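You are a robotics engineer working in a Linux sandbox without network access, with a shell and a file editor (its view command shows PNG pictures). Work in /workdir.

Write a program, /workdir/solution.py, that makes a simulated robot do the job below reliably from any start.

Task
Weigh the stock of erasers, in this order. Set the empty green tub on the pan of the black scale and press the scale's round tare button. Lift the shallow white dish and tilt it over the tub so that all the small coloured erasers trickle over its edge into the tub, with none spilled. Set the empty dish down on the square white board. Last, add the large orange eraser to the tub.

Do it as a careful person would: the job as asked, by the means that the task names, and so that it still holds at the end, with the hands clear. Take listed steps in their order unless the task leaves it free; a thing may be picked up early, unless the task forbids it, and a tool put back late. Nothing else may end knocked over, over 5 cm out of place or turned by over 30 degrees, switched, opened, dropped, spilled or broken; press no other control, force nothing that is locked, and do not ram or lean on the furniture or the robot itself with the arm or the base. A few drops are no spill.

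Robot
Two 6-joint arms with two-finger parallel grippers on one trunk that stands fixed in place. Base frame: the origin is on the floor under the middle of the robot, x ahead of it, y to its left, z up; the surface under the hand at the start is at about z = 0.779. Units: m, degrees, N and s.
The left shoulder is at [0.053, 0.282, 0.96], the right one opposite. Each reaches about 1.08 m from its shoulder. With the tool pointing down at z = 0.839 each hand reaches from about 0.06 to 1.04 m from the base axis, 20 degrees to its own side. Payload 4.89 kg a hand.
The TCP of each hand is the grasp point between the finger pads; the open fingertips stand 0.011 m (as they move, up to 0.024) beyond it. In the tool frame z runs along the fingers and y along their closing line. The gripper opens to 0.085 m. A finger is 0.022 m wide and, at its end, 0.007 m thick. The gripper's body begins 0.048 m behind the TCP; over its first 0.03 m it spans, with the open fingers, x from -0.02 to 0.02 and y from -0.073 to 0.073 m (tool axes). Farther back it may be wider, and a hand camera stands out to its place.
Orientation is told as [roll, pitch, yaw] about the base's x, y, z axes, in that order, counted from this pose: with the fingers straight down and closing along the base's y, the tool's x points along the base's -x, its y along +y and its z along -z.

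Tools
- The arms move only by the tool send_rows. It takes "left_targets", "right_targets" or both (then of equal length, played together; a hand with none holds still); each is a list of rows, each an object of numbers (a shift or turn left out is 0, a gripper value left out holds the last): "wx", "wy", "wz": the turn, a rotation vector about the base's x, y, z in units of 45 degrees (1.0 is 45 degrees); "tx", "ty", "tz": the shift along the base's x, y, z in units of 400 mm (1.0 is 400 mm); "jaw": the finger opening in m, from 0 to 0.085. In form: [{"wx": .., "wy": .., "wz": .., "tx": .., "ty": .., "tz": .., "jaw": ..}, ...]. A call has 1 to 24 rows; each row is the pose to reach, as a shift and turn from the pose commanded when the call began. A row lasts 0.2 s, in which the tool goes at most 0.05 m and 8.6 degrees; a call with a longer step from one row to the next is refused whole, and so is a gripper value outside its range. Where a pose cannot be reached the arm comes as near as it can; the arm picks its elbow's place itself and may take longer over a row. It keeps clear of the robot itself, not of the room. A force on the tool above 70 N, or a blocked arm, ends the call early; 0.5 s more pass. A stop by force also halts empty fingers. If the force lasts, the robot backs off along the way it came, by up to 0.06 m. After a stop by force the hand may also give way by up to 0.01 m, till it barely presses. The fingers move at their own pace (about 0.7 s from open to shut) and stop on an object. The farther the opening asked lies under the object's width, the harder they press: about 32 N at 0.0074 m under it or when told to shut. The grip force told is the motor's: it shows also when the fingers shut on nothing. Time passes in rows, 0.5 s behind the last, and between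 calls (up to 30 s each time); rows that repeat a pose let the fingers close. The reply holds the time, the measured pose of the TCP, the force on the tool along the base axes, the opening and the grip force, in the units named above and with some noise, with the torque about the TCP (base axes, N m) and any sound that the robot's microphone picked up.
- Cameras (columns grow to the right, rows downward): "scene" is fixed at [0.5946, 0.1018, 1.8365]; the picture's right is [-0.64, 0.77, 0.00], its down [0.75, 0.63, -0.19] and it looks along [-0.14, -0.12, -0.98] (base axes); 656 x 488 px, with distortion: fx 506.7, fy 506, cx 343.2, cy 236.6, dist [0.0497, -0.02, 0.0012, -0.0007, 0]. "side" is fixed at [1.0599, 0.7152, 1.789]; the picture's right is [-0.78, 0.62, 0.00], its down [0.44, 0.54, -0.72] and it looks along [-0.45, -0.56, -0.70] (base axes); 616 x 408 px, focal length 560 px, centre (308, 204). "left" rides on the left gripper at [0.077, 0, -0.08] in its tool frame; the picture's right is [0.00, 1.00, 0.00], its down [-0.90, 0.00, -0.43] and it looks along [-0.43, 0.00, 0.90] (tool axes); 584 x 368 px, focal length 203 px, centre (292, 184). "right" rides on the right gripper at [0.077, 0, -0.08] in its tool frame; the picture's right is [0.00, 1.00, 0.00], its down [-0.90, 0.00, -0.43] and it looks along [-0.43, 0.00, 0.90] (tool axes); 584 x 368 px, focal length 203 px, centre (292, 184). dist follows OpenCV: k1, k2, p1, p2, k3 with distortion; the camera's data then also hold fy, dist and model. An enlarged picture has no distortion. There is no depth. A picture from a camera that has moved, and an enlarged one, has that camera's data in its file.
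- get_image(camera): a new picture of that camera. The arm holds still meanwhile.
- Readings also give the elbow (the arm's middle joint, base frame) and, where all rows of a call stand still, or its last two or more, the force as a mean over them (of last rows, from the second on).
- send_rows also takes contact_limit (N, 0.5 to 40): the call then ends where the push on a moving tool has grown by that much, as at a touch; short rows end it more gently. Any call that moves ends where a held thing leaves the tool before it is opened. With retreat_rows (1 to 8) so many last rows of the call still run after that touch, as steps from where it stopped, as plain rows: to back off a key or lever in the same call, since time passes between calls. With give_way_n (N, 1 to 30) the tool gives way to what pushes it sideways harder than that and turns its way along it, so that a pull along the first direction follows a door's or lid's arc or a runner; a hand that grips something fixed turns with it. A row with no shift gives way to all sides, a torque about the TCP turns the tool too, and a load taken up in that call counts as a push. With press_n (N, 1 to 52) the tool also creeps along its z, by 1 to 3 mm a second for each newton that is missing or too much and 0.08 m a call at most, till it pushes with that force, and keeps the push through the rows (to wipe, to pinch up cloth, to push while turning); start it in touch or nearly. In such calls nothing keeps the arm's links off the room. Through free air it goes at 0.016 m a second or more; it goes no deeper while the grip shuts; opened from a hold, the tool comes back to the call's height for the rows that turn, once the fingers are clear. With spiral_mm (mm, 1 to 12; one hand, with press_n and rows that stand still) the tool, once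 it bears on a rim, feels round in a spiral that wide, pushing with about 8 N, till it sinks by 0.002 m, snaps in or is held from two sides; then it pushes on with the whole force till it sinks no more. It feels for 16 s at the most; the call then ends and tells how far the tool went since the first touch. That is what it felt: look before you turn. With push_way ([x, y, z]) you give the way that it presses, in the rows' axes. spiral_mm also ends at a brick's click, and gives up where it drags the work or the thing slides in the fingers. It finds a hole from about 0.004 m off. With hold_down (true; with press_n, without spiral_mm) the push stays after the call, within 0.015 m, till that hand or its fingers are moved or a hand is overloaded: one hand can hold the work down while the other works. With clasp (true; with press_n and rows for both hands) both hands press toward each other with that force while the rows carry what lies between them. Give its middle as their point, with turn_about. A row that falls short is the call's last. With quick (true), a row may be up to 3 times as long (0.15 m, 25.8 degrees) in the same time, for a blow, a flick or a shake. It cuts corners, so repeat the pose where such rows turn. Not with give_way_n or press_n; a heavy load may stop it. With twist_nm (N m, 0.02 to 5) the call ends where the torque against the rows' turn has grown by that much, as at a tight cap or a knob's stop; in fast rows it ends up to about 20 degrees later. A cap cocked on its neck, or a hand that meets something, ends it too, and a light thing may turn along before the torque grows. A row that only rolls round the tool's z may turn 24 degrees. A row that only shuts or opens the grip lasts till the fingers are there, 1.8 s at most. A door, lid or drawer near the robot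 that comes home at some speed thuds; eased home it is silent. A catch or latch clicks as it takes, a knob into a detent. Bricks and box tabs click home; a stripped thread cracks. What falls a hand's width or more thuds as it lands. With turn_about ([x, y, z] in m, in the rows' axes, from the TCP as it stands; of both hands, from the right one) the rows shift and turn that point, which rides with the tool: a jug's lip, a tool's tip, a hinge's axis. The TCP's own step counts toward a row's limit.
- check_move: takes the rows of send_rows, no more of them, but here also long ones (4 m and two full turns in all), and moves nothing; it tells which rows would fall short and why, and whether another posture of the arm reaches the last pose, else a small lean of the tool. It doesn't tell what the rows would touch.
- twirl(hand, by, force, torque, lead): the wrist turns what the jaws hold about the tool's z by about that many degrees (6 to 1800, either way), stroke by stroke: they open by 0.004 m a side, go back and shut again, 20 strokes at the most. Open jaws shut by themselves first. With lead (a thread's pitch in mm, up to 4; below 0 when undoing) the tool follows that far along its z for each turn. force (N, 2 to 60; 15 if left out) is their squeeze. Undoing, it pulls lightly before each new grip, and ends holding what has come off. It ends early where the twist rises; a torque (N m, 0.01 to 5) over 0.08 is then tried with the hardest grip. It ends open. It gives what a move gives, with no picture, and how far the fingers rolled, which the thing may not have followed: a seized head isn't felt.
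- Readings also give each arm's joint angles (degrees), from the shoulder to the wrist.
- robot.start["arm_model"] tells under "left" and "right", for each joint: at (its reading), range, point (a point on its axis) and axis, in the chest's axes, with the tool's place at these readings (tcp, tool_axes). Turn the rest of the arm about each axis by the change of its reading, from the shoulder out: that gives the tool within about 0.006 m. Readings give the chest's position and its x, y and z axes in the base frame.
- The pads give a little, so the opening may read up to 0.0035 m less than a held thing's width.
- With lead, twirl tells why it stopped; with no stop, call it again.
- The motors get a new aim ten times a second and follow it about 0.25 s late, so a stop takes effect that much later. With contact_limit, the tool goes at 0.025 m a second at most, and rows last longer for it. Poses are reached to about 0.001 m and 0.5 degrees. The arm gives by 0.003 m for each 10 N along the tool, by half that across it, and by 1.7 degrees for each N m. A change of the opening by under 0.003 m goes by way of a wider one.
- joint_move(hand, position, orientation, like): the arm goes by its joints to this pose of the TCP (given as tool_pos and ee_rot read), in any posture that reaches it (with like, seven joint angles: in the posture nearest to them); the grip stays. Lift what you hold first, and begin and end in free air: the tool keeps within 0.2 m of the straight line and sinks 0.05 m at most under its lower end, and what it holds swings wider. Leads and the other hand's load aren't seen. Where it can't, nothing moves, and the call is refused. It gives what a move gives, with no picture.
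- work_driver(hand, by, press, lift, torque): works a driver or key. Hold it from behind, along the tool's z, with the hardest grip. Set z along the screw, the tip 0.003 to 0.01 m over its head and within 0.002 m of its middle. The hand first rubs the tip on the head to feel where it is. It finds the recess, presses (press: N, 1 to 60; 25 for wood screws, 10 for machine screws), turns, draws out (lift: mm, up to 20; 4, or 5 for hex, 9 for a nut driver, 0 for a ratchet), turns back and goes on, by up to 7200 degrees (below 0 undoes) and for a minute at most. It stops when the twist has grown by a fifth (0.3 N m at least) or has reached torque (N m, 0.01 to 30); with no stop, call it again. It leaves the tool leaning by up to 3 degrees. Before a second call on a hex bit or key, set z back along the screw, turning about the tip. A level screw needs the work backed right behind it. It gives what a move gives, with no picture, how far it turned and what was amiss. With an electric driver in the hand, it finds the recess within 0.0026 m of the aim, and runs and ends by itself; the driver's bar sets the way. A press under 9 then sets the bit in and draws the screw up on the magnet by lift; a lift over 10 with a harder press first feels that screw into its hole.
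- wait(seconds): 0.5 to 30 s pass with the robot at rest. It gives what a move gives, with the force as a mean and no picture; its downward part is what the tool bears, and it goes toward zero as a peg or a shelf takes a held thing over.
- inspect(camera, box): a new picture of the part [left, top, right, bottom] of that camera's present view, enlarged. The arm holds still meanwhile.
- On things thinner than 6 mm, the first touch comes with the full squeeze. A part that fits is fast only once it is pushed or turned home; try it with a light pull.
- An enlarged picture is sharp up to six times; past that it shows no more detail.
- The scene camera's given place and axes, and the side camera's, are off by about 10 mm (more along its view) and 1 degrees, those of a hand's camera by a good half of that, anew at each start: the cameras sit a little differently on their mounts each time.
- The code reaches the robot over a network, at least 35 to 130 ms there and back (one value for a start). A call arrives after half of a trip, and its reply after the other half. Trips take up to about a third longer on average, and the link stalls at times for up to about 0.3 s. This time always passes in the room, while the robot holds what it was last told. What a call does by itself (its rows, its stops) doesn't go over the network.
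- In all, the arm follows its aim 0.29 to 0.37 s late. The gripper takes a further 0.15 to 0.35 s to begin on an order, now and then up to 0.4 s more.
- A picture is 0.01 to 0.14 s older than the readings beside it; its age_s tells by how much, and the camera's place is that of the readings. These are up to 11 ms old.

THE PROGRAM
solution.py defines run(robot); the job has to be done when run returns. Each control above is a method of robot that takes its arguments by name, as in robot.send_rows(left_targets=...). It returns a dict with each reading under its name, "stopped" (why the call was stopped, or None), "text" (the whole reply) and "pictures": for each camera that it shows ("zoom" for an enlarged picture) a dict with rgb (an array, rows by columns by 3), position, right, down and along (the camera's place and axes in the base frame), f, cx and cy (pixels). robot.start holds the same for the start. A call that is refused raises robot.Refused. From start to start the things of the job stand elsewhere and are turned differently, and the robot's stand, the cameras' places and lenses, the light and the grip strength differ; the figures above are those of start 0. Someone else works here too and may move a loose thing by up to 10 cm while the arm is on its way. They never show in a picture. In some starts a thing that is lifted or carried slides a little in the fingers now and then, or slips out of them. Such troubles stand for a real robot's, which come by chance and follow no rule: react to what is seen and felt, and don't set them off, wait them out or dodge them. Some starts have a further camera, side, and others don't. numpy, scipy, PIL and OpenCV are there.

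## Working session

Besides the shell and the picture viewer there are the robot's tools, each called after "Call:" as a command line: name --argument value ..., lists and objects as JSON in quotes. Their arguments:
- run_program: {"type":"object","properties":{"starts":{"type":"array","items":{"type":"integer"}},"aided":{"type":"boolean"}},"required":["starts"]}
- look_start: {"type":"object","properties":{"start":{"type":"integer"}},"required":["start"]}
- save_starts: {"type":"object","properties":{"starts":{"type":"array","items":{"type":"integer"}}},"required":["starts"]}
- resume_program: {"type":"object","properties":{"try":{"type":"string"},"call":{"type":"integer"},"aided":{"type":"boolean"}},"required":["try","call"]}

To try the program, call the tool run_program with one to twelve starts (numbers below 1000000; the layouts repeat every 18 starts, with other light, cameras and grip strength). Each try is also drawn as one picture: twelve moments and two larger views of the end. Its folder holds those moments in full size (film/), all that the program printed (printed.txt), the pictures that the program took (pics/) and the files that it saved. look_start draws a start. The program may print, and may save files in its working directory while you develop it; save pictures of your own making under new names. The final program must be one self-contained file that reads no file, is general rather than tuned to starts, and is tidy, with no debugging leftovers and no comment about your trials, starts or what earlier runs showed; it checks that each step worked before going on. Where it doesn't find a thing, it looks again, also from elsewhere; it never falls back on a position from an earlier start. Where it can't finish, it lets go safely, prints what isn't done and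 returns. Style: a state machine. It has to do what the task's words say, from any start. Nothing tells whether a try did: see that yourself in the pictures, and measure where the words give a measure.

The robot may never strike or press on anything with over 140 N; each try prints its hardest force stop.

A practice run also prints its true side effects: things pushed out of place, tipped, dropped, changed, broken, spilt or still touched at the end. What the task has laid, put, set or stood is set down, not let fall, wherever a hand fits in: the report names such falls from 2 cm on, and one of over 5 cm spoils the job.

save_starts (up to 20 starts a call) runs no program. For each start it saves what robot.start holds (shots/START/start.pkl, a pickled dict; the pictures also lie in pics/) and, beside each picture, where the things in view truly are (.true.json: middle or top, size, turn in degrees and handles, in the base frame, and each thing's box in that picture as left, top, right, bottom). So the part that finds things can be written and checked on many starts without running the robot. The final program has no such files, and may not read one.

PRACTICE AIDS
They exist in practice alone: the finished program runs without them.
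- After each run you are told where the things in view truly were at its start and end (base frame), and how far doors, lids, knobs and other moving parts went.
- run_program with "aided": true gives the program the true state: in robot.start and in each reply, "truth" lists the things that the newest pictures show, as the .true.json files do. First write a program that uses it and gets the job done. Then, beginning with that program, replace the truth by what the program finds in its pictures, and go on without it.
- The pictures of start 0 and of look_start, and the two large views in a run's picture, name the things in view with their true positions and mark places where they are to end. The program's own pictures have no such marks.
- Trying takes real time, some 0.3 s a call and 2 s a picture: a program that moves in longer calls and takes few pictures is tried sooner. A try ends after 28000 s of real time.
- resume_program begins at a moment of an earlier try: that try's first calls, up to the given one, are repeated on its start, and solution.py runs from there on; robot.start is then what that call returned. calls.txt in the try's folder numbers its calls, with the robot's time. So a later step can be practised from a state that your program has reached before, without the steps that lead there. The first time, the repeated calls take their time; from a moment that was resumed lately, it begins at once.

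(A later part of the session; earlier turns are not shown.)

```bash
cd /workdir && cat src/h_job.py; cat dev_tail.py; cat dev_drop.py; cat lg.sh
```

```text
# ---------------------------------------------------------------- the job

class State(Enum):
    PARK = auto()
    SURVEY = auto()
    PLACE_TUB = auto()
    TARE = auto()
    TAKE_DISH = auto()
    POUR = auto()
    RETURN_DISH = auto()
    PUT_DISH = auto()
    CHECK_TUB = auto()
    ADD_ERASER = auto()
    CHECK_DISH = auto()
    DONE = auto()


class Step(Enum):
    TUB = "set the tub on the scale"
    TARE = "tare the scale"
    POUR = "pour the small erasers into the tub"
    DISH = "set the dish on the board"
    ERASER = "add the large eraser"


MOST_VISITS = 8
SURVEY_STANDS = [Pose.tool([0.6, 0.1, 1.02]), Pose.tool([0.6, 0.1, 1.02], 70), Pose.tool([0.62, 0.1, 1.0], 0, -25),
                 Pose.tool([0.6, 0.1, 1.02], -70), Pose.tool([0.62, 0.1, 1.0], -80, 35),
                 Pose.tool([0.5, 0.05, 1.0], -90), Pose.tool([0.7, -0.08, 1.08], -20)]
PARKING_WAY = [Pose.tool([0.35, -0.55, 1.2]), Pose.tool([0.3, -0.7, 1.2])]
PAN_TOLERANCE = 0.018
LARGE_ERASER_AREA = 0.0008  # more orange than the small orange eraser can show


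class Job(Workplace):
    """One method for each state; it returns the next state or raises a Setback."""

    def __init__(self, robot):
        super().__init__(robot)
        self.idle_arm = Arm(robot, "right")
        self.dish_is_full = True
        self.visits = Counter()
        self.done = set()
        self.spots = []         # for the empty dish
        self.colours = set()    # of the small erasers

    @property
    def pan(self):
        """The tub's pose in the middle of the pan: lengthwise across the arm's reach, as the dish will pour."""
        middle = self.scale.place(PAN_MIDDLE)
        return Pose.level(middle + UP * TUB_SIZE[2], bearing(middle - self.arm.shoulder) + 97)

    def tub_is_on_pan(self):
        tub = self.places[THE_TUB].facing(self.pan.yaw)
        return close_to(tub, self.pan, PAN_TOLERANCE, 12 if self.dish_is_full else 90)

    def dish_is_home(self):
        home = self.homes[THE_DISH]
        return close_to(self.places[THE_DISH].facing(home.yaw), home, 0.02, 10)

    def dish_is_on_board(self):
        dish = self.places[THE_DISH]
        return dish.tilt < 1 and inside(self.board, BOARD_SIZE, dish.place(DISH_BODY)).all()

    def park(self):
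        self.idle_arm.move(*PARKING_WAY, step=0.04)
        return State.SURVEY

    def survey(self):
        """Calibrate the hand camera and find everything, from other stands each time."""
        shift = np.array([0.04, -0.03, 0.02]) * wrap(self.visits[State.SURVEY] - 1, 3)
        shots = []
        for stand in SURVEY_STANDS:
            if self.arm.reaches(self.way_to(stand + shift)):
                self.travel(stand + shift)
                shots.append(self.picture())
        views = [View(*shot) for shot in shots]
        self.gains = white_balance(views)
        self.mount, marks = mount_correction(views, (SURVEY_STANDS[0] + shift).at_height(self.desk + 0.01).at)
        if not marks:
            raise Setback("the hand camera can't be calibrated")
        views = [View(*shot, self.mount, self.gains) for shot in shots]
        scale = find_scale(views, self.desk + SCALE_SIZE[2] / 2)
        board = scale and find_board(views, scale.height - SCALE_SIZE[2])
        if board is None:
            raise Setback("the scale or the board is not to be seen")
        self.scale, self.board, self.desk = scale, board, scale.height - SCALE_SIZE[2]
        self.clutter = Clutter(views, self.desk, scale, board)
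        for thing in (THE_TUB, THE_DISH, THE_ERASER):
            any(self.spot(thing, view) for view in reversed(views))
        return State.PLACE_TUB

    def place_tub(self):
        self.done -= {Step.TUB, Step.TARE} if self.tub_is_empty else {Step.TUB}
        self.take(THE_TUB, TUB_GRIPS)
        if np.linalg.norm(self.held_pose.at - self.pan.at) > 0.15:
            over_board = Pose.level(self.board.at + UP * (TUB_SIZE[2] + CARRY_HEIGHT), self.held_pose.yaw)
            self.carry(self.held_pose.at_height(over_board.height), over_board)
        self.set_down(self.easy_turn(self.pan))
        self.locate(THE_TUB)
        if not self.tub_is_on_pan():
            raise Setback("the tub does not stand in the middle of the pan")
        self.done.add(Step.TUB)
        if self.tub_is_empty:
            return State.TARE
        return State.TAKE_DISH if self.dish_is_full else State.CHECK_TUB

    def over_button(self, rise):
        return Pose.tool(self.scale.place(BUTTON_TOP) + UP * (fingertip(0) + rise), wrap(self.scale.yaw, 180))

    def press_button(self):
        """Press till the button bottoms out, which also tells the scale's exact height; tells whether it clicked."""
        self.travel(self.over_button(0.085), jaw=0.0)
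        if self.arm.feel(self.over_button(0.008), step=0.005):
            raise Setback("something is in the way of the tare button")
        touched = self.arm.feel(self.over_button(-0.008), force=4 + self.visits[State.TARE])
        clicked = "click" in self.arm.reply["text"]
        if touched and clicked:
            self.scale = self.scale.at_height(self.arm.pose.height - fingertip(0) - BUTTON_PRESSED)
            self.desk = self.scale.height - SCALE_SIZE[2]
        self.arm.move(self.over_button(0.085))
        return clicked

    def tare(self):
        self.travel(self.over_button(0.085), jaw=0.0)
        view = self.look()
        if not self.follow_tub(view):
            self.search(THE_TUB)
        if not self.tub_is_on_pan():
            return State.PLACE_TUB
        view.cover(self.places[THE_TUB].place(TUB_BODY))
        scale = best_fit([view], SCALE, [self.scale], LEVEL, reach=5, seen=0.3, agree=0.5)
        if scale is None or not close_to(scale, self.scale, 0.012, 6):
            return State.SURVEY
        if Step.TARE in self.done and shows_zero(view, self.scale):
            return State.TAKE_DISH
        self.done.discard(Step.TARE)
        self.scale = fit([view], DISPLAY, self.scale, np.array([0.01, 0.01, 0, 0, 0, 0]), reach=4).pose
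        clicked = self.press_button()
        zero = shows_zero(self.look(), self.scale)
        self.search(THE_TUB)
        if not self.tub_is_on_pan():
            return State.PLACE_TUB
        if not (clicked if zero is None else zero):
            raise Setback("the scale does not show zero")
        self.done.add(Step.TARE)
        return State.TAKE_DISH

    def take_dish(self):
        if not self.spots:
            views = self.visit(self.stands_over(self.board.at, height=0.28))
            self.spots = next(filter(None, (dish_spots(view, self.board, self.arm.shoulder) for view in views)), [])
        if not self.spots:
            raise Setback("there is no room for the dish on the board")
        dish = self.places.get(THE_DISH) or self.locate(THE_DISH)
        self.places[THE_DISH] = dish.facing(bearing(dish.at - self.arm.shoulder) + 110)
        self.take(THE_DISH, POURING_GRIPS if self.dish_is_full else RIM_GRIPS)
        return State.POUR if self.dish_is_full else State.PUT_DISH

    def tilt_dish(self, tub, start, end, step):
        tilts = np.linspace(start, end, int(np.ceil(abs(end - start) / step)) + 1)
        hands = [self.hand_for(pouring(tub, tilt)) for tilt in tilts]
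        self.arm.play(self.arm.route(hands[:1], 0.01) + hands[1:])

    def erasers_in_dish(self, view):
        within = view.shadow(self.held_pose.place(DISH_RIM[0] * 0.94))
        return {name for name, colour in SMALL_ERASER_COLOURS.items() if (view.tinted(*colour) & within).sum() > 200}

    def pour(self):
        """Tilt the dish by stages, and past the point where the erasers slide only if dish and tub sit right."""
        colours = self.erasers_in_dish(self.gauge())
        self.colours |= colours
        if not colours and not self.tub_is_empty:
            self.dish_is_full = False
            return State.PUT_DISH
        tilt, tub = 0, self.places[THE_TUB].facing(self.pan.yaw)
        self.places[THE_TUB] = tub
        self.carry(self.held_pose.at_height(pouring(tub, 0).height + 0.005), step=0.012)
        self.carry(pouring(tub, 0).nudged([-0.04, 0, 0, 0, 0, 0]), pouring(tub, 0))
        for goal in (0, 36, 72):
            self.tilt_dish(tub, tilt, goal, 5)
            tilt, view = goal, self.gauge()
            secure = close_to(self.in_hand, self.grip.hand.inverse(), 0.014, 14)
            if not (secure and self.follow_tub(view) and close_to(self.places[THE_TUB], tub, 0.012, 8)):
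                self.tilt_dish(tub, tilt, 0, 6)
                return State.RETURN_DISH
        steepest = 120 if self.tub_is_empty else 130
        self.tub_is_empty = False
        for goal in (88, 102, steepest):
            self.tilt_dish(tub, tilt, goal, 2)
            tilt = goal
            self.gauge()
        self.tilt_dish(tub, tilt, 0, 6)
        return State.POUR

    def return_dish(self):
        """Bring the full dish back to where it first stood, from the hand or from where it has come to lie."""
        if self.held is None:
            self.search(THE_DISH)
            if not self.dish_is_home():
                self.take(THE_DISH, RIM_GRIPS)
        if self.held is not None:
            self.set_down(self.easy_turn(self.homes[THE_DISH]))
            self.locate(THE_DISH)
        if not self.dish_is_home():
            raise Setback("the dish does not stand where it stood at first")
        self.search(THE_TUB)
        if not self.tub_is_on_pan():
            return State.PLACE_TUB
        return State.TARE if self.tub_is_empty else State.TAKE_DISH

    def reaches_spot(self, spot):
        hand = self.hand_for(spot)
        return self.arm.reaches([hand + UP * 0.08, hand + UP * -0.015, hand + UP * 0.08, self.raised(hand)])

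    def put_dish(self):
        spot = next(filter(self.reaches_spot, self.spots[:200:4]), None)
        if spot is None:
            raise Setback("no bare part of the board is within reach")
        self.set_down(spot)
        self.locate(THE_DISH)
        if not self.dish_is_on_board():
            raise Setback("the dish does not stand wholly on the board")
        self.done.add(Step.DISH)
        return State.CHECK_TUB

    def check_tub(self):
        """See that the tub is on the pan and what lies in it."""
        first = self.search(THE_TUB)
        if not self.tub_is_on_pan():
            return State.PLACE_TUB
        tub, seen = self.places[THE_TUB], set()
        for view in chain([first], self.visit(self.stands_over(tub.at)[1:])):
            seen |= {name for name, colour in SMALL_ERASER_COLOURS.items() if colour_area(view, tub, colour) > 0.00006}
            if seen >= self.colours:
                self.done.add(Step.POUR)
            if self.visits[State.ADD_ERASER] and colour_area(view, tub, ANY_ORANGE) > LARGE_ERASER_AREA:
                self.done.add(Step.ERASER)
            if Step.POUR in self.done and (Step.ERASER in self.done or not self.visits[State.ADD_ERASER]):
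                break
        return State.CHECK_DISH if Step.ERASER in self.done else State.ADD_ERASER

    def in_tub(self, rise, shift=0.0):
        """The held eraser over the tub's floor, turned so that the fingers open along the tub."""
        tub = self.places[THE_TUB]
        yaw = tub.yaw + (90 if self.grip.width < ERASER_SIZE[0] else 0)
        return self.easy_turn(Pose.level(tub.place([shift, 0, rise + ERASER_SIZE[2] - TUB_SIZE[2]]), yaw))

    def lower_into_tub(self):
        """Feel down to the small erasers; where one stands high, try beside it before settling for its top."""
        over = TUB_SIZE[2] + 0.01
        for shift, depth in ((0, 0.015), (0.016, 0.015), (-0.016, 0.015), (0, 0.002)):
            self.carry(self.in_tub(over, shift))
            self.arm.feel(self.hand_for(self.in_tub(0.013, shift)), step=0.0025)
            if self.held_pose.height < self.places[THE_TUB].height - depth:
                return
            self.carry(self.in_tub(over, shift))
        raise Setback("the hand does not fit into the tub")

    def add_eraser(self):
        self.search(THE_ERASER)
        self.take(THE_ERASER, ERASER_GRIPS)
        clear = TUB_SIZE[2] + 0.025
        self.carry(self.held_pose.at_height(self.in_tub(clear).height), step=0.015)
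        for _ in range(4):
            planned = self.in_tub(clear)
            self.carry(planned)
            if not self.follow_tub(self.gauge()):
                raise Setback("the tub is not under the hand")
            if close_to(self.in_tub(clear), planned, 0.008, 8):
                break
        self.lower_into_tub()
        self.let_go(self.grip.width + 0.009)
        return State.CHECK_TUB

    def check_dish(self):
        self.search(THE_DISH)
        if self.dish_is_on_board():
            return State.DONE
        self.done.discard(Step.DISH)
        return State.TAKE_DISH

    def put_back(self):
        self.set_down(self.places[self.held])

    def put_down_here(self):
        rest = self.floor_under(self.held_pose.at) + self.held.size[2]
        self.arm.feel(self.arm.pose + UP * (rest - 0.01 - self.held_pose.height), step=0.003)
        self.let_go(self.grip.opening)

    def free_hand(self, setback):
        """Put what the hand still holds back where it was taken, or failing that down where it is."""
        for way in (self.put_back, self.put_down_here, None):
            try:
                if self.held is None:
                    self.arm.move(self.raised(self.arm.pose))
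                elif way is None or isinstance(setback, Dropped):
                    self.let_go(self.grip.opening)
                else:
                    way()
                return
            except (Setback, self.robot.Refused) as further:
                setback = further

    def after_setback(self, state):
        if state in (State.TAKE_DISH, State.POUR, State.PUT_DISH):
            return State.RETURN_DISH if self.dish_is_full else State.TAKE_DISH
        return State.CHECK_TUB if state is State.ADD_ERASER else state

    def work(self):
        state = State.PARK
        while state is not State.DONE and self.visits[state] < MOST_VISITS:
            self.visits[state] += 1
            try:
                state = getattr(self, state.name.lower())()
            except (Setback, self.robot.Refused) as setback:
                print(f"{state.name}: {setback}")
                self.free_hand(setback)
                state = self.after_setback(state)
        self.free_hand(None)
        missing = [step.value for step in Step if step not in self.done]
        print("Not done: " + "; ".join(missing) if missing else "Done.")


def run(robot):
    Job(robot).work()


# ---- development logging
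import pickle as _pk, traceback as _tb, time as _tm
_LOG, _TXT, _JOB = [], [], [None]
def _say(*a):
    j = _JOB[0]
    _TXT.append("%6.1f " % (j.arm.reply.get("clock", 0) if j else 0) + " ".join(str(x) for x in a))
def _p(p):
    return None if p is None else "%s y%.0f t%.0f" % (np.round(p.at, 4).tolist(), p.yaw, p.tilt)
class _Robot:
    def __init__(s, r): s._r = r
    def __getattr__(s, n):
        a = getattr(s._r, n)
        if n not in ("get_image", "send_rows", "check_move", "inspect"): return a
        def call(**k):
            r = a(**k); j = _JOB[0]
            if n == "get_image":
                _LOG.append(dict(tag=j.tag, cam=k["camera"], pic=r["pictures"][k["camera"]], truth=r.get("truth", []), mount=j.mount, gains=j.gains, held=j.held and j.held.name, in_hand=j.held and (j.in_hand.at, j.in_hand.axes),
                                 last={x: v for x, v in j.arm.reply.items() if x not in ("pictures", "truth", "text", "arm_model")}))
                _say("   pic", len(_LOG) - 1, *["%s %s y%s t%s;" % (t["name"][-6:], t.get("centre"), t.get("yaw"), t.get("tilt")) for t in r.get("truth", []) if t["name"] in ("small parts tub", "eraser dish", "eraser")])
            elif n == "send_rows":
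                heard = [l for l in r["text"].split("\n") if "heard" in l]
                if r["stopped"] or heard: _say("   stop", (r["stopped"] or "")[:70], heard, r["left_tool_pos"], r["left_force"])
            elif "every row" not in r["text"]: _say("   check", r["text"][:160].replace("\n", " "))
            return r
        return call
def _wrap(name, show):
    f = getattr(Job, name)
    def g(self, *a, **k):
        if show is None: self.tag = name; _say("==", name)
        r = f(self, *a, **k)
        if show is not None: _say("  ", name, show(self, r, *a))
        return r
    setattr(Job, name, g)
for _s in State:
    if hasattr(Job, _s.name.lower()): _wrap(_s.name.lower(), None)
_wrap("spot", lambda s, r, t, v: (t.name, _p(r)))
_wrap("choose_grip", lambda s, r, t, p, g: (t.name, len(g), g.index(r), np.round(tilt_and_yaw((p @ r.hand).axes)).tolist()))
_wrap("gauge", lambda s, r: (_p(s.held_pose), "slide", np.round((s.in_hand.at - s.grip.hand.inverse().at) * 1000).tolist(), np.round(turn_between(s.grip.hand.inverse().axes, s.in_hand.axes)).tolist(), s.arm.opening))
_wrap("follow_tub", lambda s, r, v: (r, _p(s.places[THE_TUB])))
_wrap("erasers_in_dish", lambda s, r, v: sorted(r))
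_wrap("free_hand", lambda s, r, e: (repr(e),))
_ca = colour_area
def colour_area(v, t, c):
    r = _ca(v, t, c); _say("   area", c[0], round(r * 1e6)); return r
_dtw = shows_zero
def shows_zero(*a):
    r = _dtw(*a); _say("   display", r); return r
_mc = mount_correction
def mount_correction(*a):
    r = _mc(*a); _say("   mount", np.round(r[0], 4).tolist(), r[1]); return r
def run(robot):
    j = _JOB[0] = Job(_Robot(robot)); j.tag = ""
    try:
        j.work()
    except Exception:
        _say(_tb.format_exc()); print(_tb.format_exc()[-600:])
    finally:
        _say("scale", _p(j.scale), "board", _p(j.board), "visits", {k.name: v for k, v in j.visits.items() if v > 1})
        _pk.dump(_LOG, open("log.pkl", "wb")); open("log.txt", "w").write("\n".join(_TXT) + "\n")

# deliberate drop of the dish (development only)
_pour = Job.pour
def _dropping(self):
    if self.visits[State.POUR] > 1: return _pour(self)
    share = np.random.default_rng(int(abs(self.mount[0]) * 1e7)).uniform(0.35, 1.0) * _MOST
    tub = self.places[THE_TUB].facing(self.pan.yaw)
    self.carry(self.held_pose.at_height(pouring(tub, 0).height + 0.005), step=0.012)
    way = self.arm.route([self.hand_for(pouring(tub, 0).nudged([-0.04, 0, 0, 0, 0, 0]))], 0.02)
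    self.arm.play(way[:max(1, round(share * len(way)))])
    _say("== drop at", round(share, 2), _p(self.held_pose))
    self.arm.set_jaw(0.085)
    raise Dropped("test")
Job.pour = _dropping
_MOST = 1.0
#!/bin/bash
# compact log: lg.sh RUN [from] [to]
sed -n "${2:-1},${3:-9999}p" runs/$1/log.txt | sed -e 's/stopped in row \([0-9]*\) (left hand): the force on the tool changed by as muc/touch/' -e "s/['(),]//g" -e 's/ts tub/T/; s/r dish/D/; s/ eraser \[/ E [/' -e 's/  */ /g' | cut -c1-170
```

```bash
cd /workdir && cat src/c_fit.py src/d_things.py
```

```text
# ---------------------------------------------------------------- fitting shapes to pictures

LEVEL = np.array([0.05, 0.05, 0, 0, 0, 30.0])
ANY_HEIGHT = np.array([0.05, 0.05, 0.01, 0, 0, 30.0])
ANY_TILT = np.array([0.05, 0.05, 0.02, 15, 15, 30.0])
SLIGHTLY = np.array([0.001, 0.001, 0.001, 0, 0, 1.0])


@dataclass(frozen=True)
class Shape:
    """How a thing shows in one channel: lines(eye) gives points and directions, the brighter side on their left."""
    channel: str
    contrast: float
    lines: Callable
    ridge: bool = False


@dataclass(frozen=True)
class Match:
    pose: Pose
    seen: float      # the share of the shape's lines that is in view
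    agree: float     # the share of those that the picture bears out


def ring(edge, drop, eye):
    """The lines round a light slab: along its top, or drop lower where the eye sees that side."""
    points, normals = edge
    side_shows = (normals * (eye - points)).sum(1) > 0
    return points - np.outer(side_shows * drop, UP), np.cross(UP, normals)


def silhouette(corners, eye):
    """The outline of a convex body as seen from the eye."""
    sights = (corners - eye) @ Rotation.align_vectors([corners.mean(0) - eye], [UP])[0].as_matrix()
    flat = sights[:, :2] / np.maximum(sights[:, 2:], 1e-4)
    loop = corners[cv2.convexHull(flat.astype(np.float32), clockwise=True, returnPoints=False)[:, 0]]
    sides = np.roll(loop, -1, 0) - loop
    ends = np.cumsum(np.linalg.norm(sides, axis=1))
    stations = (np.arange(100) + 0.5) / 100 * ends[-1]
    side = np.searchsorted(ends, stations)
    along = sides[side] / np.linalg.norm(sides[side], axis=1, keepdims=True)
    return loop[side] + sides[side] - along * (ends[side] - stations)[:, None], along


def trace(view, shape, pose, reach):
    """Search up to reach pixels across each line of the shape for the edge in the picture."""
    eye = pose.inverse().place(view.camera.at)
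    points, along = shape.lines(eye)
    across = np.cross(along, points - eye)
    across /= np.linalg.norm(across, axis=1, keepdims=True)
    pixel = np.linalg.norm(points - eye, axis=1) / view.focus[0]
    offsets = np.linspace(-1, 1, 65) * (reach + 4)
    probes = pose.place(points[:, None] + (across * pixel[:, None])[:, None] * offsets[:, None])
    blur = max(1.0, reach / 10) / (offsets[1] - offsets[0])
    order = 2 if shape.ridge else 1
    profile = view.sample(view.channels[shape.channel], probes)
    response = ndimage.gaussian_filter1d(profile, blur, 1, order, mode="nearest") * (-blur ** 2 if shape.ridge else blur)
    free = ndimage.minimum_filter1d(view.sample(view.open, probes), int(4 * blur) | 1, 1) > 0.9
    best = np.argmax(response * free * np.exp(-0.5 * (offsets / reach) ** 2), 1)
    found = (response * free)[np.arange(len(points)), best] > shape.contrast
    return np.column_stack([points, across, pixel, offsets[best], found, free[:, 32]])


def fit(views, shape, pose, freedom=LEVEL, reach=12):
    """Pull the pose onto the shape's lines in the pictures; freedom says how far it may go each way."""
    for span in np.geomspace(reach, 2, 7).tolist() + [2, 2]:
        rows = np.concatenate([trace(view, shape, pose, span) for view in views])
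        points, across, (pixel, offset, found, free) = rows[:, :3], rows[:, 3:6], rows[:, 6:].T
        effect = np.c_[across, np.radians(np.cross(points, across))] * freedom / pixel[:, None]
        step = np.zeros(6)
        for tolerance in (span, span / 2, span / 3):
            weights = found * free / (1 + ((effect @ step - offset) / tolerance) ** 2) ** 2
            step = np.linalg.solve(effect.T * weights @ effect + np.eye(6) * span ** 2, effect.T * weights @ offset)
        pose = pose.nudged(step * freedom)
    close = np.abs(effect @ step - offset) < np.maximum(1.5, 0.0015 / pixel)
    return Match(pose, free.mean(), (found * free * close).sum() / max(free.sum(), 1))


def best_fit(views, shape, guesses, freedom=LEVEL, reach=12, seen=0.5, agree=0.7):
    """The pose that the pictures bear out best among the guesses, or None if they bear out none."""
    matches = [fit(views, shape, guess, freedom, reach) for guess in guesses]
    matches = [match for match in matches if match.seen >= seen and match.agree >= agree]
    return max(matches, key=lambda match: match.agree).pose if matches else None


def sweep(grid, values, points, weights, turns, count=4):
    """The level poses at which the weighted points gather the most from a map, best first."""
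    reach = int(np.linalg.norm(points[:, :2], axis=1).max() / grid.cell) + 1
    scores = []
    for yaw in turns:
        kernel = np.zeros((2 * reach + 1,) * 2, np.float32)
        cells = np.round(points @ turn(UP * yaw).T / grid.cell).astype(int) + reach
        np.add.at(kernel, (cells[:, 0], cells[:, 1]), weights)
        scores.append(cv2.filter2D(values, -1, kernel, borderType=cv2.BORDER_CONSTANT))
    scores = np.array(scores)
    peaks = np.argwhere(scores == ndimage.maximum_filter(scores, 7, mode=("wrap", "nearest", "nearest")))
    peaks = peaks[np.argsort(-scores[tuple(peaks.T)])[:count]]
    return [Pose.level(grid.point(row, column), turns[index]) for index, row, column in peaks]


def blobs(grid, mask, smallest, largest):
    """The middles of the mask's patches whose area lies between the two sizes, largest first."""
    _, _, stats, middles = cv2.connectedComponentsWithStats(mask.astype(np.uint8))
    areas = stats[1:, cv2.CC_STAT_AREA] * grid.cell ** 2
    return [grid.point(*middles[1 + index, ::-1]) for index in np.argsort(-areas) if smallest <= areas[index] <= largest]


# ---------------------------------------------------------------- the things of the job
# Each thing's frame has x along its length and its origin in the middle of its top.

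TUB_SIZE = np.array([0.115, 0.085, 0.055])
TUB_RIM = outline(0.115, 0.085, 0.012)[0]
TUB_BODY = np.r_[TUB_RIM, outline(0.099, 0.069, 0.009, -UP * 0.055)[0]]
TUB = Shape("green", 0.006, partial(silhouette, TUB_BODY))

DISH_SIZE = np.array([0.1, 0.075, 0.02])
DISH_BODY = np.r_[outline(0.1, 0.075, 0.012)[0], outline(0.1, 0.075, 0.012, -UP * 0.02)[0]]
DISH_RIM = outline(0.098, 0.073, 0.011)
DISH = Shape("light", 0.012, partial(ring, DISH_RIM, 0.0), ridge=True)

ERASER_SIZE = np.array([0.062, 0.022, 0.012])
ERASER_BODY = block((-0.031, -0.011, -0.012), (0.031, 0.011, 0))
BARE_END = np.array([(x, side * y, z) for x, side, (y, z) in
                     product((0.014, 0.02, 0.026), (-1, 1), ((0.005, 0), (0.008, 0), (0.011, -0.004), (0.011, -0.008)))])
SLEEVE_MIDDLE = np.array([-0.0105, 0, 0])
SLEEVE_EDGE = outline(0.0385, 0.0226, 0.0005, SLEEVE_MIDDLE, spacing=0.002)
SLEEVE_SIDE_EDGE = tuple(part[SLEEVE_EDGE[0][:, 1] > 0.006] for part in SLEEVE_EDGE)
SLEEVE_COLOUR = (25, 10, 0.5, 0.3)
SLEEVE, SLEEVE_SIDE = (Shape("orange", 0.025, partial(ring, edge, 0.011 * (np.abs(edge[1][:, 1]) > 0.99)))
                       for edge in (SLEEVE_EDGE, SLEEVE_SIDE_EDGE))

ANY_ORANGE = (28, 14, 0.5, 0.2)
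SMALL_ERASER_COLOURS = {"pink": (2, 18, 0.2, 0.25), "orange": (33, 9, 0.5, 0.3),
                        "green": (110, 20, 0.28, 0.25), "blue": (205, 25, 0.15, 0.25)}

SCALE_SIZE = np.array([0.22, 0.168, 0.018])
PAN_MIDDLE = np.array([0.018, 0, 0])
DISPLAY_MIDDLE = np.array([-0.086, 0, 0])
BUTTON_TOP = np.array([-0.086, -0.055, 0.003])
BUTTON_PRESSED = 0.0008     # the height of a fingertip that holds the button down
ZERO_TEXT_WIDTH = 0.036     # a wider text on the display has a sign or a second digit
SCALE_EDGE = outline(0.22, 0.168, 0.02, spacing=0.008)
DISPLAY_EDGE = outline(0.026, 0.062, 0.0005, DISPLAY_MIDDLE, spacing=0.002)


def scale_lines(eye):
    body, display = ring(SCALE_EDGE, 0.014, eye), ring(DISPLAY_EDGE, 0.0, eye)
    return np.r_[body[0], display[0]], np.r_[-body[1], display[1]]


SCALE = Shape("light", 0.04, scale_lines)
DISPLAY = Shape("light", 0.04, partial(ring, DISPLAY_EDGE, 0.0))

BOARD_SIZE = np.array([0.305, 0.305, 0.006])
BOARD = Shape("light", 0.02, partial(ring, outline(*BOARD_SIZE[:2], 0.001, spacing=0.008), 0.0))

WORK_MIDDLE = np.array([0.65, 0.0, 0.0])


def work_area(height, cell):
    return Grid.around(WORK_MIDDLE + UP * height, 0.6, cell)


def mosaic(views, images, grid):
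    """The mean of one image a view on the grid, and 0 where no view reaches."""
    seen = np.array([view.sample(view.open, grid.points()) > 0.9 for view in views])
    values = np.array([view.sample(image, grid.points()) for view, image in zip(views, images)])
    return ((values * seen).sum(0) / np.maximum(seen.sum(0), 1)).astype(np.float32)


def find_scale(views, height):
    """A black slab with a pale desk round it and a light display at one end."""
    grid = work_area(height, 0.004)
    border, body = outline(0.24, 0.188, 0.03)[0], outline(0.2, 0.148, 0.01)[0]
    display = outline(0.012, 0.046, 0.001, DISPLAY_MIDDLE)[0]
    weights = np.r_[np.ones(len(border)), -np.ones(len(body)), np.ones(len(display))]
    pale = mosaic(views, [2 * view.pale() - 1 for view in views], grid)
    guesses = sweep(grid, pale, np.r_[border, body, display], weights, range(0, 360, 5))
    scale = best_fit(views, SCALE, guesses, ANY_HEIGHT, reach=6, seen=0.4)
    return scale and fit(views, DISPLAY, scale, np.array([0.01, 0.01, 0.01, 0, 0, 0]), reach=3).pose


def shows_zero(view, scale):
    """Whether the text on the scale's display is as short as a zero's, or None where it can't be made out."""
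    along, across = np.meshgrid(np.arange(-0.027, 0.0271, 0.0005), np.arange(-0.007, 0.0071, 0.0005))
    points = scale.place(DISPLAY_MIDDLE + np.stack([across, along, np.zeros_like(along)], -1))
    light = view.sample(view.channels["light"], points)
    ink = (ndimage.grey_closing(light, (1, 21)) - light).max(0)
    if view.sample(view.open, points).min() < 0.9 or ink.max() < 0.1:
        return None
    return np.ptp(along[0, ink > 0.3 * ink.max()]) < ZERO_TEXT_WIDTH


def find_board(views, desk):
    """A square that is lighter just inside its edge than just outside."""
    grid = work_area(desk + 0.02, 0.004)
    relief = mosaic(views, [np.clip(detail(view.channels["light"], 4), -0.02, 0.02) for view in views], grid)
    border, body = (outline(*BOARD_SIZE[:2] + margin, 0.001)[0] for margin in (0.012, -0.012))
    weights = np.r_[-np.ones(len(border)), np.ones(len(body))]
    guesses = sweep(grid, relief, np.r_[border, body], weights, range(0, 90, 2))
    return best_fit(views, BOARD, guesses, ANY_HEIGHT, reach=5, seen=0.3, agree=0.6)


def find_tub(view, floor):
    grid = work_area(floor + TUB_SIZE[2] / 2, 0.003)
    green = view.sample(view.channels["green"] * view.open, grid.points()) > 0.03
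    guesses = [Pose.level(middle + UP * TUB_SIZE[2] / 2, yaw)
               for middle in blobs(grid, green, 0.003, 0.08)[:2] for yaw in (0, 45, 90, 135)]
    return best_fit([view], TUB, guesses, ANY_HEIGHT, reach=40, seen=0.6, agree=0.8)


def find_small_erasers(view, floor):
    """The colour and place of each patch of a small eraser's colour and size."""
    grid = work_area(floor + 0.008, 0.0015)
    return [(name, middle) for name, colour in SMALL_ERASER_COLOURS.items()
            for middle in blobs(grid, view.sample(view.open * view.tinted(*colour), grid.points()) > 0.5, 0.00015, 0.0011)]


def find_dish(view, desk, near):
    """A light rim within a hand's breadth of the given place: on the desk, on something low, or propped on it."""
    rim, wall = DISH_RIM[0], outline(0.088, 0.063, 0.006)[0]
    weights = np.r_[np.ones(len(rim)), np.full(len(wall), -0.5)]
    guesses = []
    for rise in (0, 0.012, 0.025):
        grid = Grid.around([*near[:2], desk + rise + DISH_SIZE[2]], 0.16, 0.0015)
        pale, light = (view.sample(image, grid.points()) for image in (view.pale(), view.channels["light"]))
        ridges = np.clip(detail(light, 3), 0, 0.03) * pale
        guesses += [guess for guess in sweep(grid, ridges, np.r_[rim, wall], weights, range(0, 180, 4))
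                    if grid.read(pale, guess.place(rim), 0).mean() > 0.6]
    dish = best_fit([view], DISH, guesses, ANY_TILT, reach=7, seen=0.6, agree=0.85)
    return dish if dish is not None and view.mean(view.pale(), dish.place(rim)) > 0.88 else None


def find_full_dish(view, desk):
    """The dish, near the place where the most colours of small erasers come together."""
    patches = find_small_erasers(view, desk)
    spots = np.array([middle for _, middle in patches])
    company = [len({name for name, middle in patches if np.linalg.norm(middle - spot) < 0.08}) for spot in spots]
    dish = find_dish(view, desk, spots[np.argmax(company)]) if patches else None
    return dish if dish is not None and inside(dish, DISH_SIZE, spots).any() else None


def sleeve_guesses(view, grid):
    """Poses of the eraser on the orange patches that fit its sleeve best, each turned both ways."""
    orange = view.sample(view.channels["orange"] * view.open * view.tinted(*SLEEVE_COLOUR), grid.points())
    body = np.concatenate([outline(0.032, width, 0.001)[0] for width in (0.004, 0.014)])
    border = outline(0.05, 0.036, 0.001)[0]
    weights = np.r_[np.ones(len(body)), -np.ones(len(border))]
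    return [(middle + UP * ERASER_SIZE[2] / 2).nudged([0, 0, 0, 0, 0, yaw]).nudged([*-SLEEVE_MIDDLE, 0, 0, 0])
            for middle in sweep(grid, orange, np.r_[body, border], weights, range(0, 180, 10)) for yaw in (0, 180)]


def toward_white_end(view, pose, bare):
    """The sleeve's pose with x toward the end where the bare points look whiter and more shaded than the desk."""
    ends, scores = [pose, pose.nudged([*2 * SLEEVE_MIDDLE, 0, 0, 180])], []
    for points in (ends[0].place(bare), ends[1].place(bare * [1, -1, 1])):
        visible, pale, white, light = (view.sample(image, points[None])[0] for image in
                                       (view.open, view.pale(), view.channels["white"], view.channels["light"]))
        if visible.mean() < 0.7:
            return None
        scores.append(white[pale > 0.5].mean() + 0.4 * light[pale > 0.5].std() if pale.mean() > 0.5 else -1)
    return ends[np.argmax(scores)] if np.ptp(scores) > 0.04 else None


def find_eraser(view, floor):
    """An orange sleeve with a white end sticking out of it."""
    guesses = sleeve_guesses(view, work_area(floor + ERASER_SIZE[2] / 2, 0.002))
    sleeves = (best_fit([view], SLEEVE, [guess], LEVEL, reach=10, seen=0.8, agree=0.85) for guess in guesses)
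    return next(filter(None, (toward_white_end(view, sleeve, BARE_END) for sleeve in sleeves if sleeve)), None)


def find_eraser_side(view, desk, near):
    """One long side of the eraser with bare desk beside it, as when it lies half under something or on its edge."""
    beside = block((-0.025, 0.018, -0.012), (0.005, 0.021, 0))
    guesses = sleeve_guesses(view, Grid.around([*near[:2], desk + ERASER_SIZE[2] / 2], 0.15, 0.002))
    sides = (best_fit([view], SLEEVE_SIDE, [guess.nudged([0, -0.005, 0, 0, 0, 0])], LEVEL, reach=6, seen=0.9, agree=0.85)
             for guess in guesses)
    sides = (side for side in sides if side and view.mean(view.saturation, side.place(beside)) < 0.45)
    return next(filter(None, (toward_white_end(view, side, BARE_END[BARE_END[:, 1] > 0]) for side in sides)), None)


def colour_area(view, tub, colour):
    """How much of the tub's floor looks this colour."""
    grid = Grid.around(tub.at - UP * (TUB_SIZE[2] - 0.012), 0.07, 0.001)
    tinted = view.tinted(*colour) & view.shadow(tub.place(TUB_RIM))
    patches = ndimage.binary_opening(view.sample(view.open * tinted, grid.points()) > 0.5, np.ones((6, 6)))
    return patches.sum() * grid.cell ** 2


def inside(pose, size, points, margin=0.0):
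    """Which points lie over or under the thing's outline, widened by the margin."""
    return (np.abs(pose.inverse().place(points)[..., :2]) < size[:2] / 2 + margin).all(-1)
```

```bash
cd /workdir && grep -n "put_dish" runs/016_start234/log.txt; ./lg.sh 016_start234 1 400 | sed 's/T \[[^;]*;//; s/E \[[^;]*;//' | sed -n 45,135p
```

```text
65: 129.4 == put_dish
83: 164.9 == put_dish
106: 223.5 == put_dish
 109.0 pic 18  D [0.637 0.101 0.853] y-103.0 t1; 
 109.0 gauge [0.6369 0.1019 0.8632] y77 t2 slide [1.0 0.0 1.0] [0.0 -1.0 -0.0] 0.0748
 109.0 follow_tub True [0.6553 0.1798 0.8332] y77 t0
 112.0 pic 19  D [0.637 0.104 0.877] y-103.0 t39; 
 112.0 gauge [0.6382 0.1106 0.8851] y77 t39 slide [-0.0 -0.0 2.0] [0.0 -4.0 -0.0] 0.0748
 112.0 follow_tub True [0.6553 0.1798 0.8332] y77 t0
 115.0 pic 20  D [0.643 0.126 0.892] y-103.0 t72; 
 115.0 gauge [0.6448 0.1343 0.8953] y77 t71 slide [-1.0 0.0 2.0] [0.0 -3.0 -0.0] 0.0748
 115.0 follow_tub True [0.6553 0.1798 0.8332] y77 t0
 118.0 pic 21  D [0.647 0.141 0.893] y-104.0 t89; 
 118.0 gauge [0.649 0.1501 0.8935] y77 t87 slide [-2.0 0.0 2.0] [0.0 -3.0 0.0] 0.0748
 118.0 stop [heard: thud] [0.6506 0.1663 0.9143] [0.4 0.2 -0.3]
 120.8 pic 22  D [0.647 0.152 0.891] y78.0 t103; 
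 120.8 gauge [0.6512 0.1638 0.8885] y-102 t106 slide [1.0 1.0 0.0] [0.0 -6.0 0.0] 0.0748
 124.0 pic 23  D [0.651 0.163 0.89] y76.0 t118; 
 124.0 gauge [0.6535 0.1725 0.8857] y-103 t116 slide [-1.0 0.0 1.0] [0.0 -2.0 0.0] 0.0748
 129.4 == pour
 129.4 pic 24  D [0.638 0.103 0.85] y-103.0 t4; 
 129.4 gauge [0.6381 0.1044 0.86] y77 t5 slide [-1.0 0.0 3.0] [0.0 -7.0 0.0] 0.0748
 129.4 erasers_in_dish []
 129.4 == put_dish
 129.4 check left hand would fall short: row 2 3 4 row 2: the arm would meet the robots body; short by 0.047 m and 10.0 degrees; another posture of the arm reaches the l
 129.4 check left hand would fall short: row 2 3 4 row 2: the arm would meet the robots body; short by 0.045 m and 11.0 degrees; another posture of the arm reaches the l
 129.4 check left hand would fall short: row 2 3 4 row 2: the arm would meet the robots body; short by 0.042 m and 12.0 degrees; another posture of the arm reaches the l
 129.4 check left hand would fall short: row 2 3 4 row 2: the arm would meet the robots body; short by 0.048 m and 11.0 degrees; another posture of the arm reaches the l
 129.4 check left hand would fall short: row 2 3 4 row 2: the arm would meet the robots body; short by 0.047 m and 11.0 degrees; another posture of the arm reaches the l
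 134.4 pic 25  D [0.591 -0.183 0.813] y-164.0 t6; 
 134.4 gauge [0.592 -0.1822 0.8218] y17 t5 slide [-4.0 -0.0 7.0] [0.0 -12.0 0.0] 0.0748
 142.2 pic 26  D [0.42 0.181 0.79] y-90.0 t4; 
 142.2 gauge [0.42 0.1827 0.7981] y90 t4 slide [-7.0 0.0 9.0] [0.0 -16.0 0.0] 0.0748
 143.8 stop touchh [] [0.4212 0.1492 0.7976] [0.5 0.5 3.5]
 148.7 free_hand "Setbackthe arm fell short of its aim"
 148.7 == take_dish
 148.7 choose_grip dish 8 3 [0.0 0.0 -90.0]
 154.1 pic 27  D [0.421 0.174 0.77] y-90.0 t0; 
 154.1 spot dish [0.4217 0.1746 0.7802] y90 t0
 164.9 pic 28  D [0.422 0.173 0.793] y-90.0 t0; 
 164.9 gauge [0.4224 0.1739 0.8031] y90 t0 slide [-1.0 0.0 -1.0] [-0.0 -0.0 0.0] 0.0028
 164.9 == put_dish
 164.9 stop stopped in row 14 left hand: the held thing left the tool; the comma [] [0.5008 0.028 0.8382] [-1.1 0.5 0.4]
 172.0 free_hand "Droppedit slipped out of the fingers"
 172.0 == take_dish
 172.0 choose_grip dish 8 0 [0.0 0.0 -34.0]
 177.8 pic 29  D [0.479 0.096 0.784] y-92.0 t15; 
 177.8 spot dish [0.479 0.0989 0.7937] y88 t15
 177.8 choose_grip dish 8 0 [-14.0 -3.0 -1.0]
 183.8 pic 30  D [0.479 0.096 0.784] y-92.0 t15; 
 183.8 spot dish None
 189.4 pic 31  D [0.479 0.096 0.784] y-92.0 t15; 
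 189.4 spot dish [0.4789 0.099 0.7942] y88 t15
 193.2 stop touch [] [0.4799 0.1511 0.8011] [0.8 -0.3 1.0]
 200.4 free_hand "Setbackthe fingers met something on the way down to the dish"
 200.4 == take_dish
 200.4 choose_grip dish 8 6 [-15.0 -2.0 -92.0]
 204.8 pic 32  D [0.467 0.184 0.77] y-83.0 t0; 
 204.8 spot dish [0.4678 0.1846 0.7802] y97 t0
 204.8 choose_grip dish 8 5 [0.0 0.0 7.0]
 212.5 pic 33  D [0.467 0.184 0.77] y-83.0 t0; 
 212.5 spot dish [0.4672 0.1845 0.7802] y97 t0
 223.5 pic 34  D [0.466 0.186 0.791] y-83.0 t0; 
 223.5 gauge [0.4662 0.1866 0.8008] y97 t0 slide [1.0 0.0 0.0] [-0.0 -0.0 0.0] 0.0028
 223.5 == put_dish
 229.0 pic 35  D [0.638 -0.17 0.817] y-160.0 t1; 
 229.0 gauge [0.6395 -0.1698 0.8262] y20 t0 slide [1.0 1.0 1.0] [-0.0 0.0 -0.0] 0.0028
 230.6 stop touch [] [0.594 -0.1917 0.8196] [-0.3 -0.6 1.4]
 236.9 pic 36  D [0.64 -0.175 0.795] y-161.0 t0; 
 236.9 spot dish [0.6401 -0.1743 0.805] y19 t0
 236.9 == check_tub
 243.0 pic 37  D [0.64 -0.175 0.795] y-161.0 t0; 
 243.0 spot tub [0.6555 0.1809 0.8332] y77 t0
 243.0 area 2 467
 243.0 area 33 527
 243.0 area 110 478
 243.0 area 205 494
 243.0 == add_eraser
 246.9 pic 38  D [0.64 -0.175 0.795] y-161.0 t0; 
 246.9 spot large E [0.7972 0.1526 0.7722] y-51 t0
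 246.9 choose_grip large eraser 14 1 [-4.0 -3.0 -51.0]
 250.7 pic 39  D [0.64 -0.175 0.795] y-161.0 t0; 
 250.7 spot large E [0.7972 0.1529 0.7722] y-51 t0
 262.2 pic 40  D [0.64 -0.175 0.795] y-161.0 t0; 
 262.2 gauge [0.7994 0.1519 0.7917] y-51 t1 slide [-1.0 1.0 -1.0] [0.0 0.0 0.0] 0.0218
 267.2 pic 41  D [0.64 -0.175 0.795] y-161.0 t0; 
 267.2 gauge [0.6564 0.1786 0.8712] y-13 t0 slide [1.0 1.0 1.0] [0.0 1.0 0.0] 0.0218
 267.2 follow_tub True [0.6555 0.1809 0.8332] y77 t0
 277.5 == check_tub
 280.9 pic 42  D [0.64 -0.175 0.795] y-161.0 t0; 
 280.9 spot tub [0.6555 0.181 0.8332] y77 t0
 280.9 area 2 168
 280.9 area 33 865
 280.9 area 110 484
```

View /workdir/runs/016_start234/film.png

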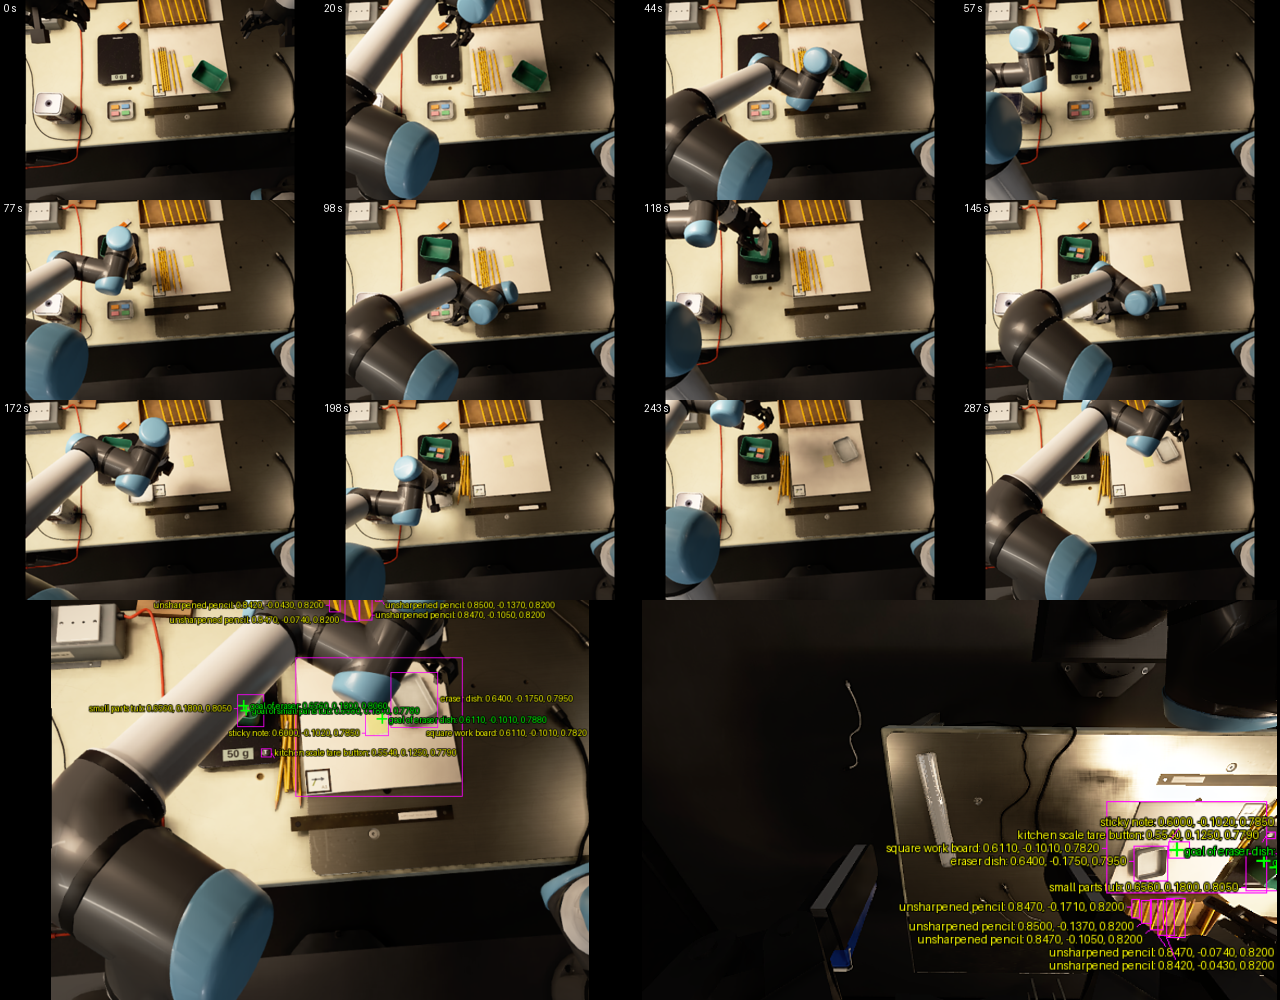

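```bash
cd /workdir && cat t_p.py; python t_p.py 016_start234:25 016_start234:26 016_start234:27 016_start234:28; ls v; sed -n '/^ *1[2-4][0-9]\./p' runs/016_start234/calls.txt | head; grep -n "" runs/016_start234/calls.txt | sed -n 125,165p | cut -c1-200
```

```text
from dev import *
ims=[]; C={}
for a in sys.argv[1:]:
    r,i=a.split(':'); L=C.setdefault(r,pickle.load(open('runs/'+r+'/log.pkl','rb'))) if r not in C else C[r]
    im=L[int(i)]['pic']['rgb'].copy(); cv2.putText(im,a,(5,15),0,0.5,(255,0,0),1); ims.append(im)
save(ims,2 if len(ims)<=4 else 3)
a.png
b.png
dish.pkl
left.png
scene0.png
scene1.png
scene2.png
125:125 204.9 s get_image
126:126 205.9 s check_move
127:127 207.8 s send_rows
128:128 212.5 s send_rows
129:129 212.6 s get_image
130:130 215.0 s send_rows
131:131 220.1 s send_rows
132:132 221.8 s send_rows
133:133 223.5 s send_rows
134:134 223.6 s get_image
135:135 223.7 s check_move
136:136 229.0 s send_rows
137:137 229.0 s get_image
138:138 230.6 s send_rows
139:139 233.1 s send_rows
140:140 234.8 s send_rows
141:141 236.9 s send_rows
142:142 236.9 s get_image
143:143 237.8 s check_move
144:144 239.5 s send_rows
145:145 243.0 s send_rows
146:146 243.1 s get_image
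147:147 243.4 s check_move
148:148 244.7 s send_rows
149:149 246.9 s send_rows
150:150 247.0 s get_image
151:151 248.0 s check_move
152:152 250.7 s send_rows
153:153 250.8 s get_image
154:154 253.1 s send_rows
155:155 258.6 s send_rows
156:156 260.5 s send_rows
157:157 262.2 s send_rows
158:158 262.2 s get_image
159:159 264.5 s send_rows
160:160 267.2 s send_rows
161:161 267.3 s get_image
162:162 268.6 s send_rows
163:163 273.9 s send_rows
164:164 275.4 s send_rows
165:165 277.5 s send_rows
```

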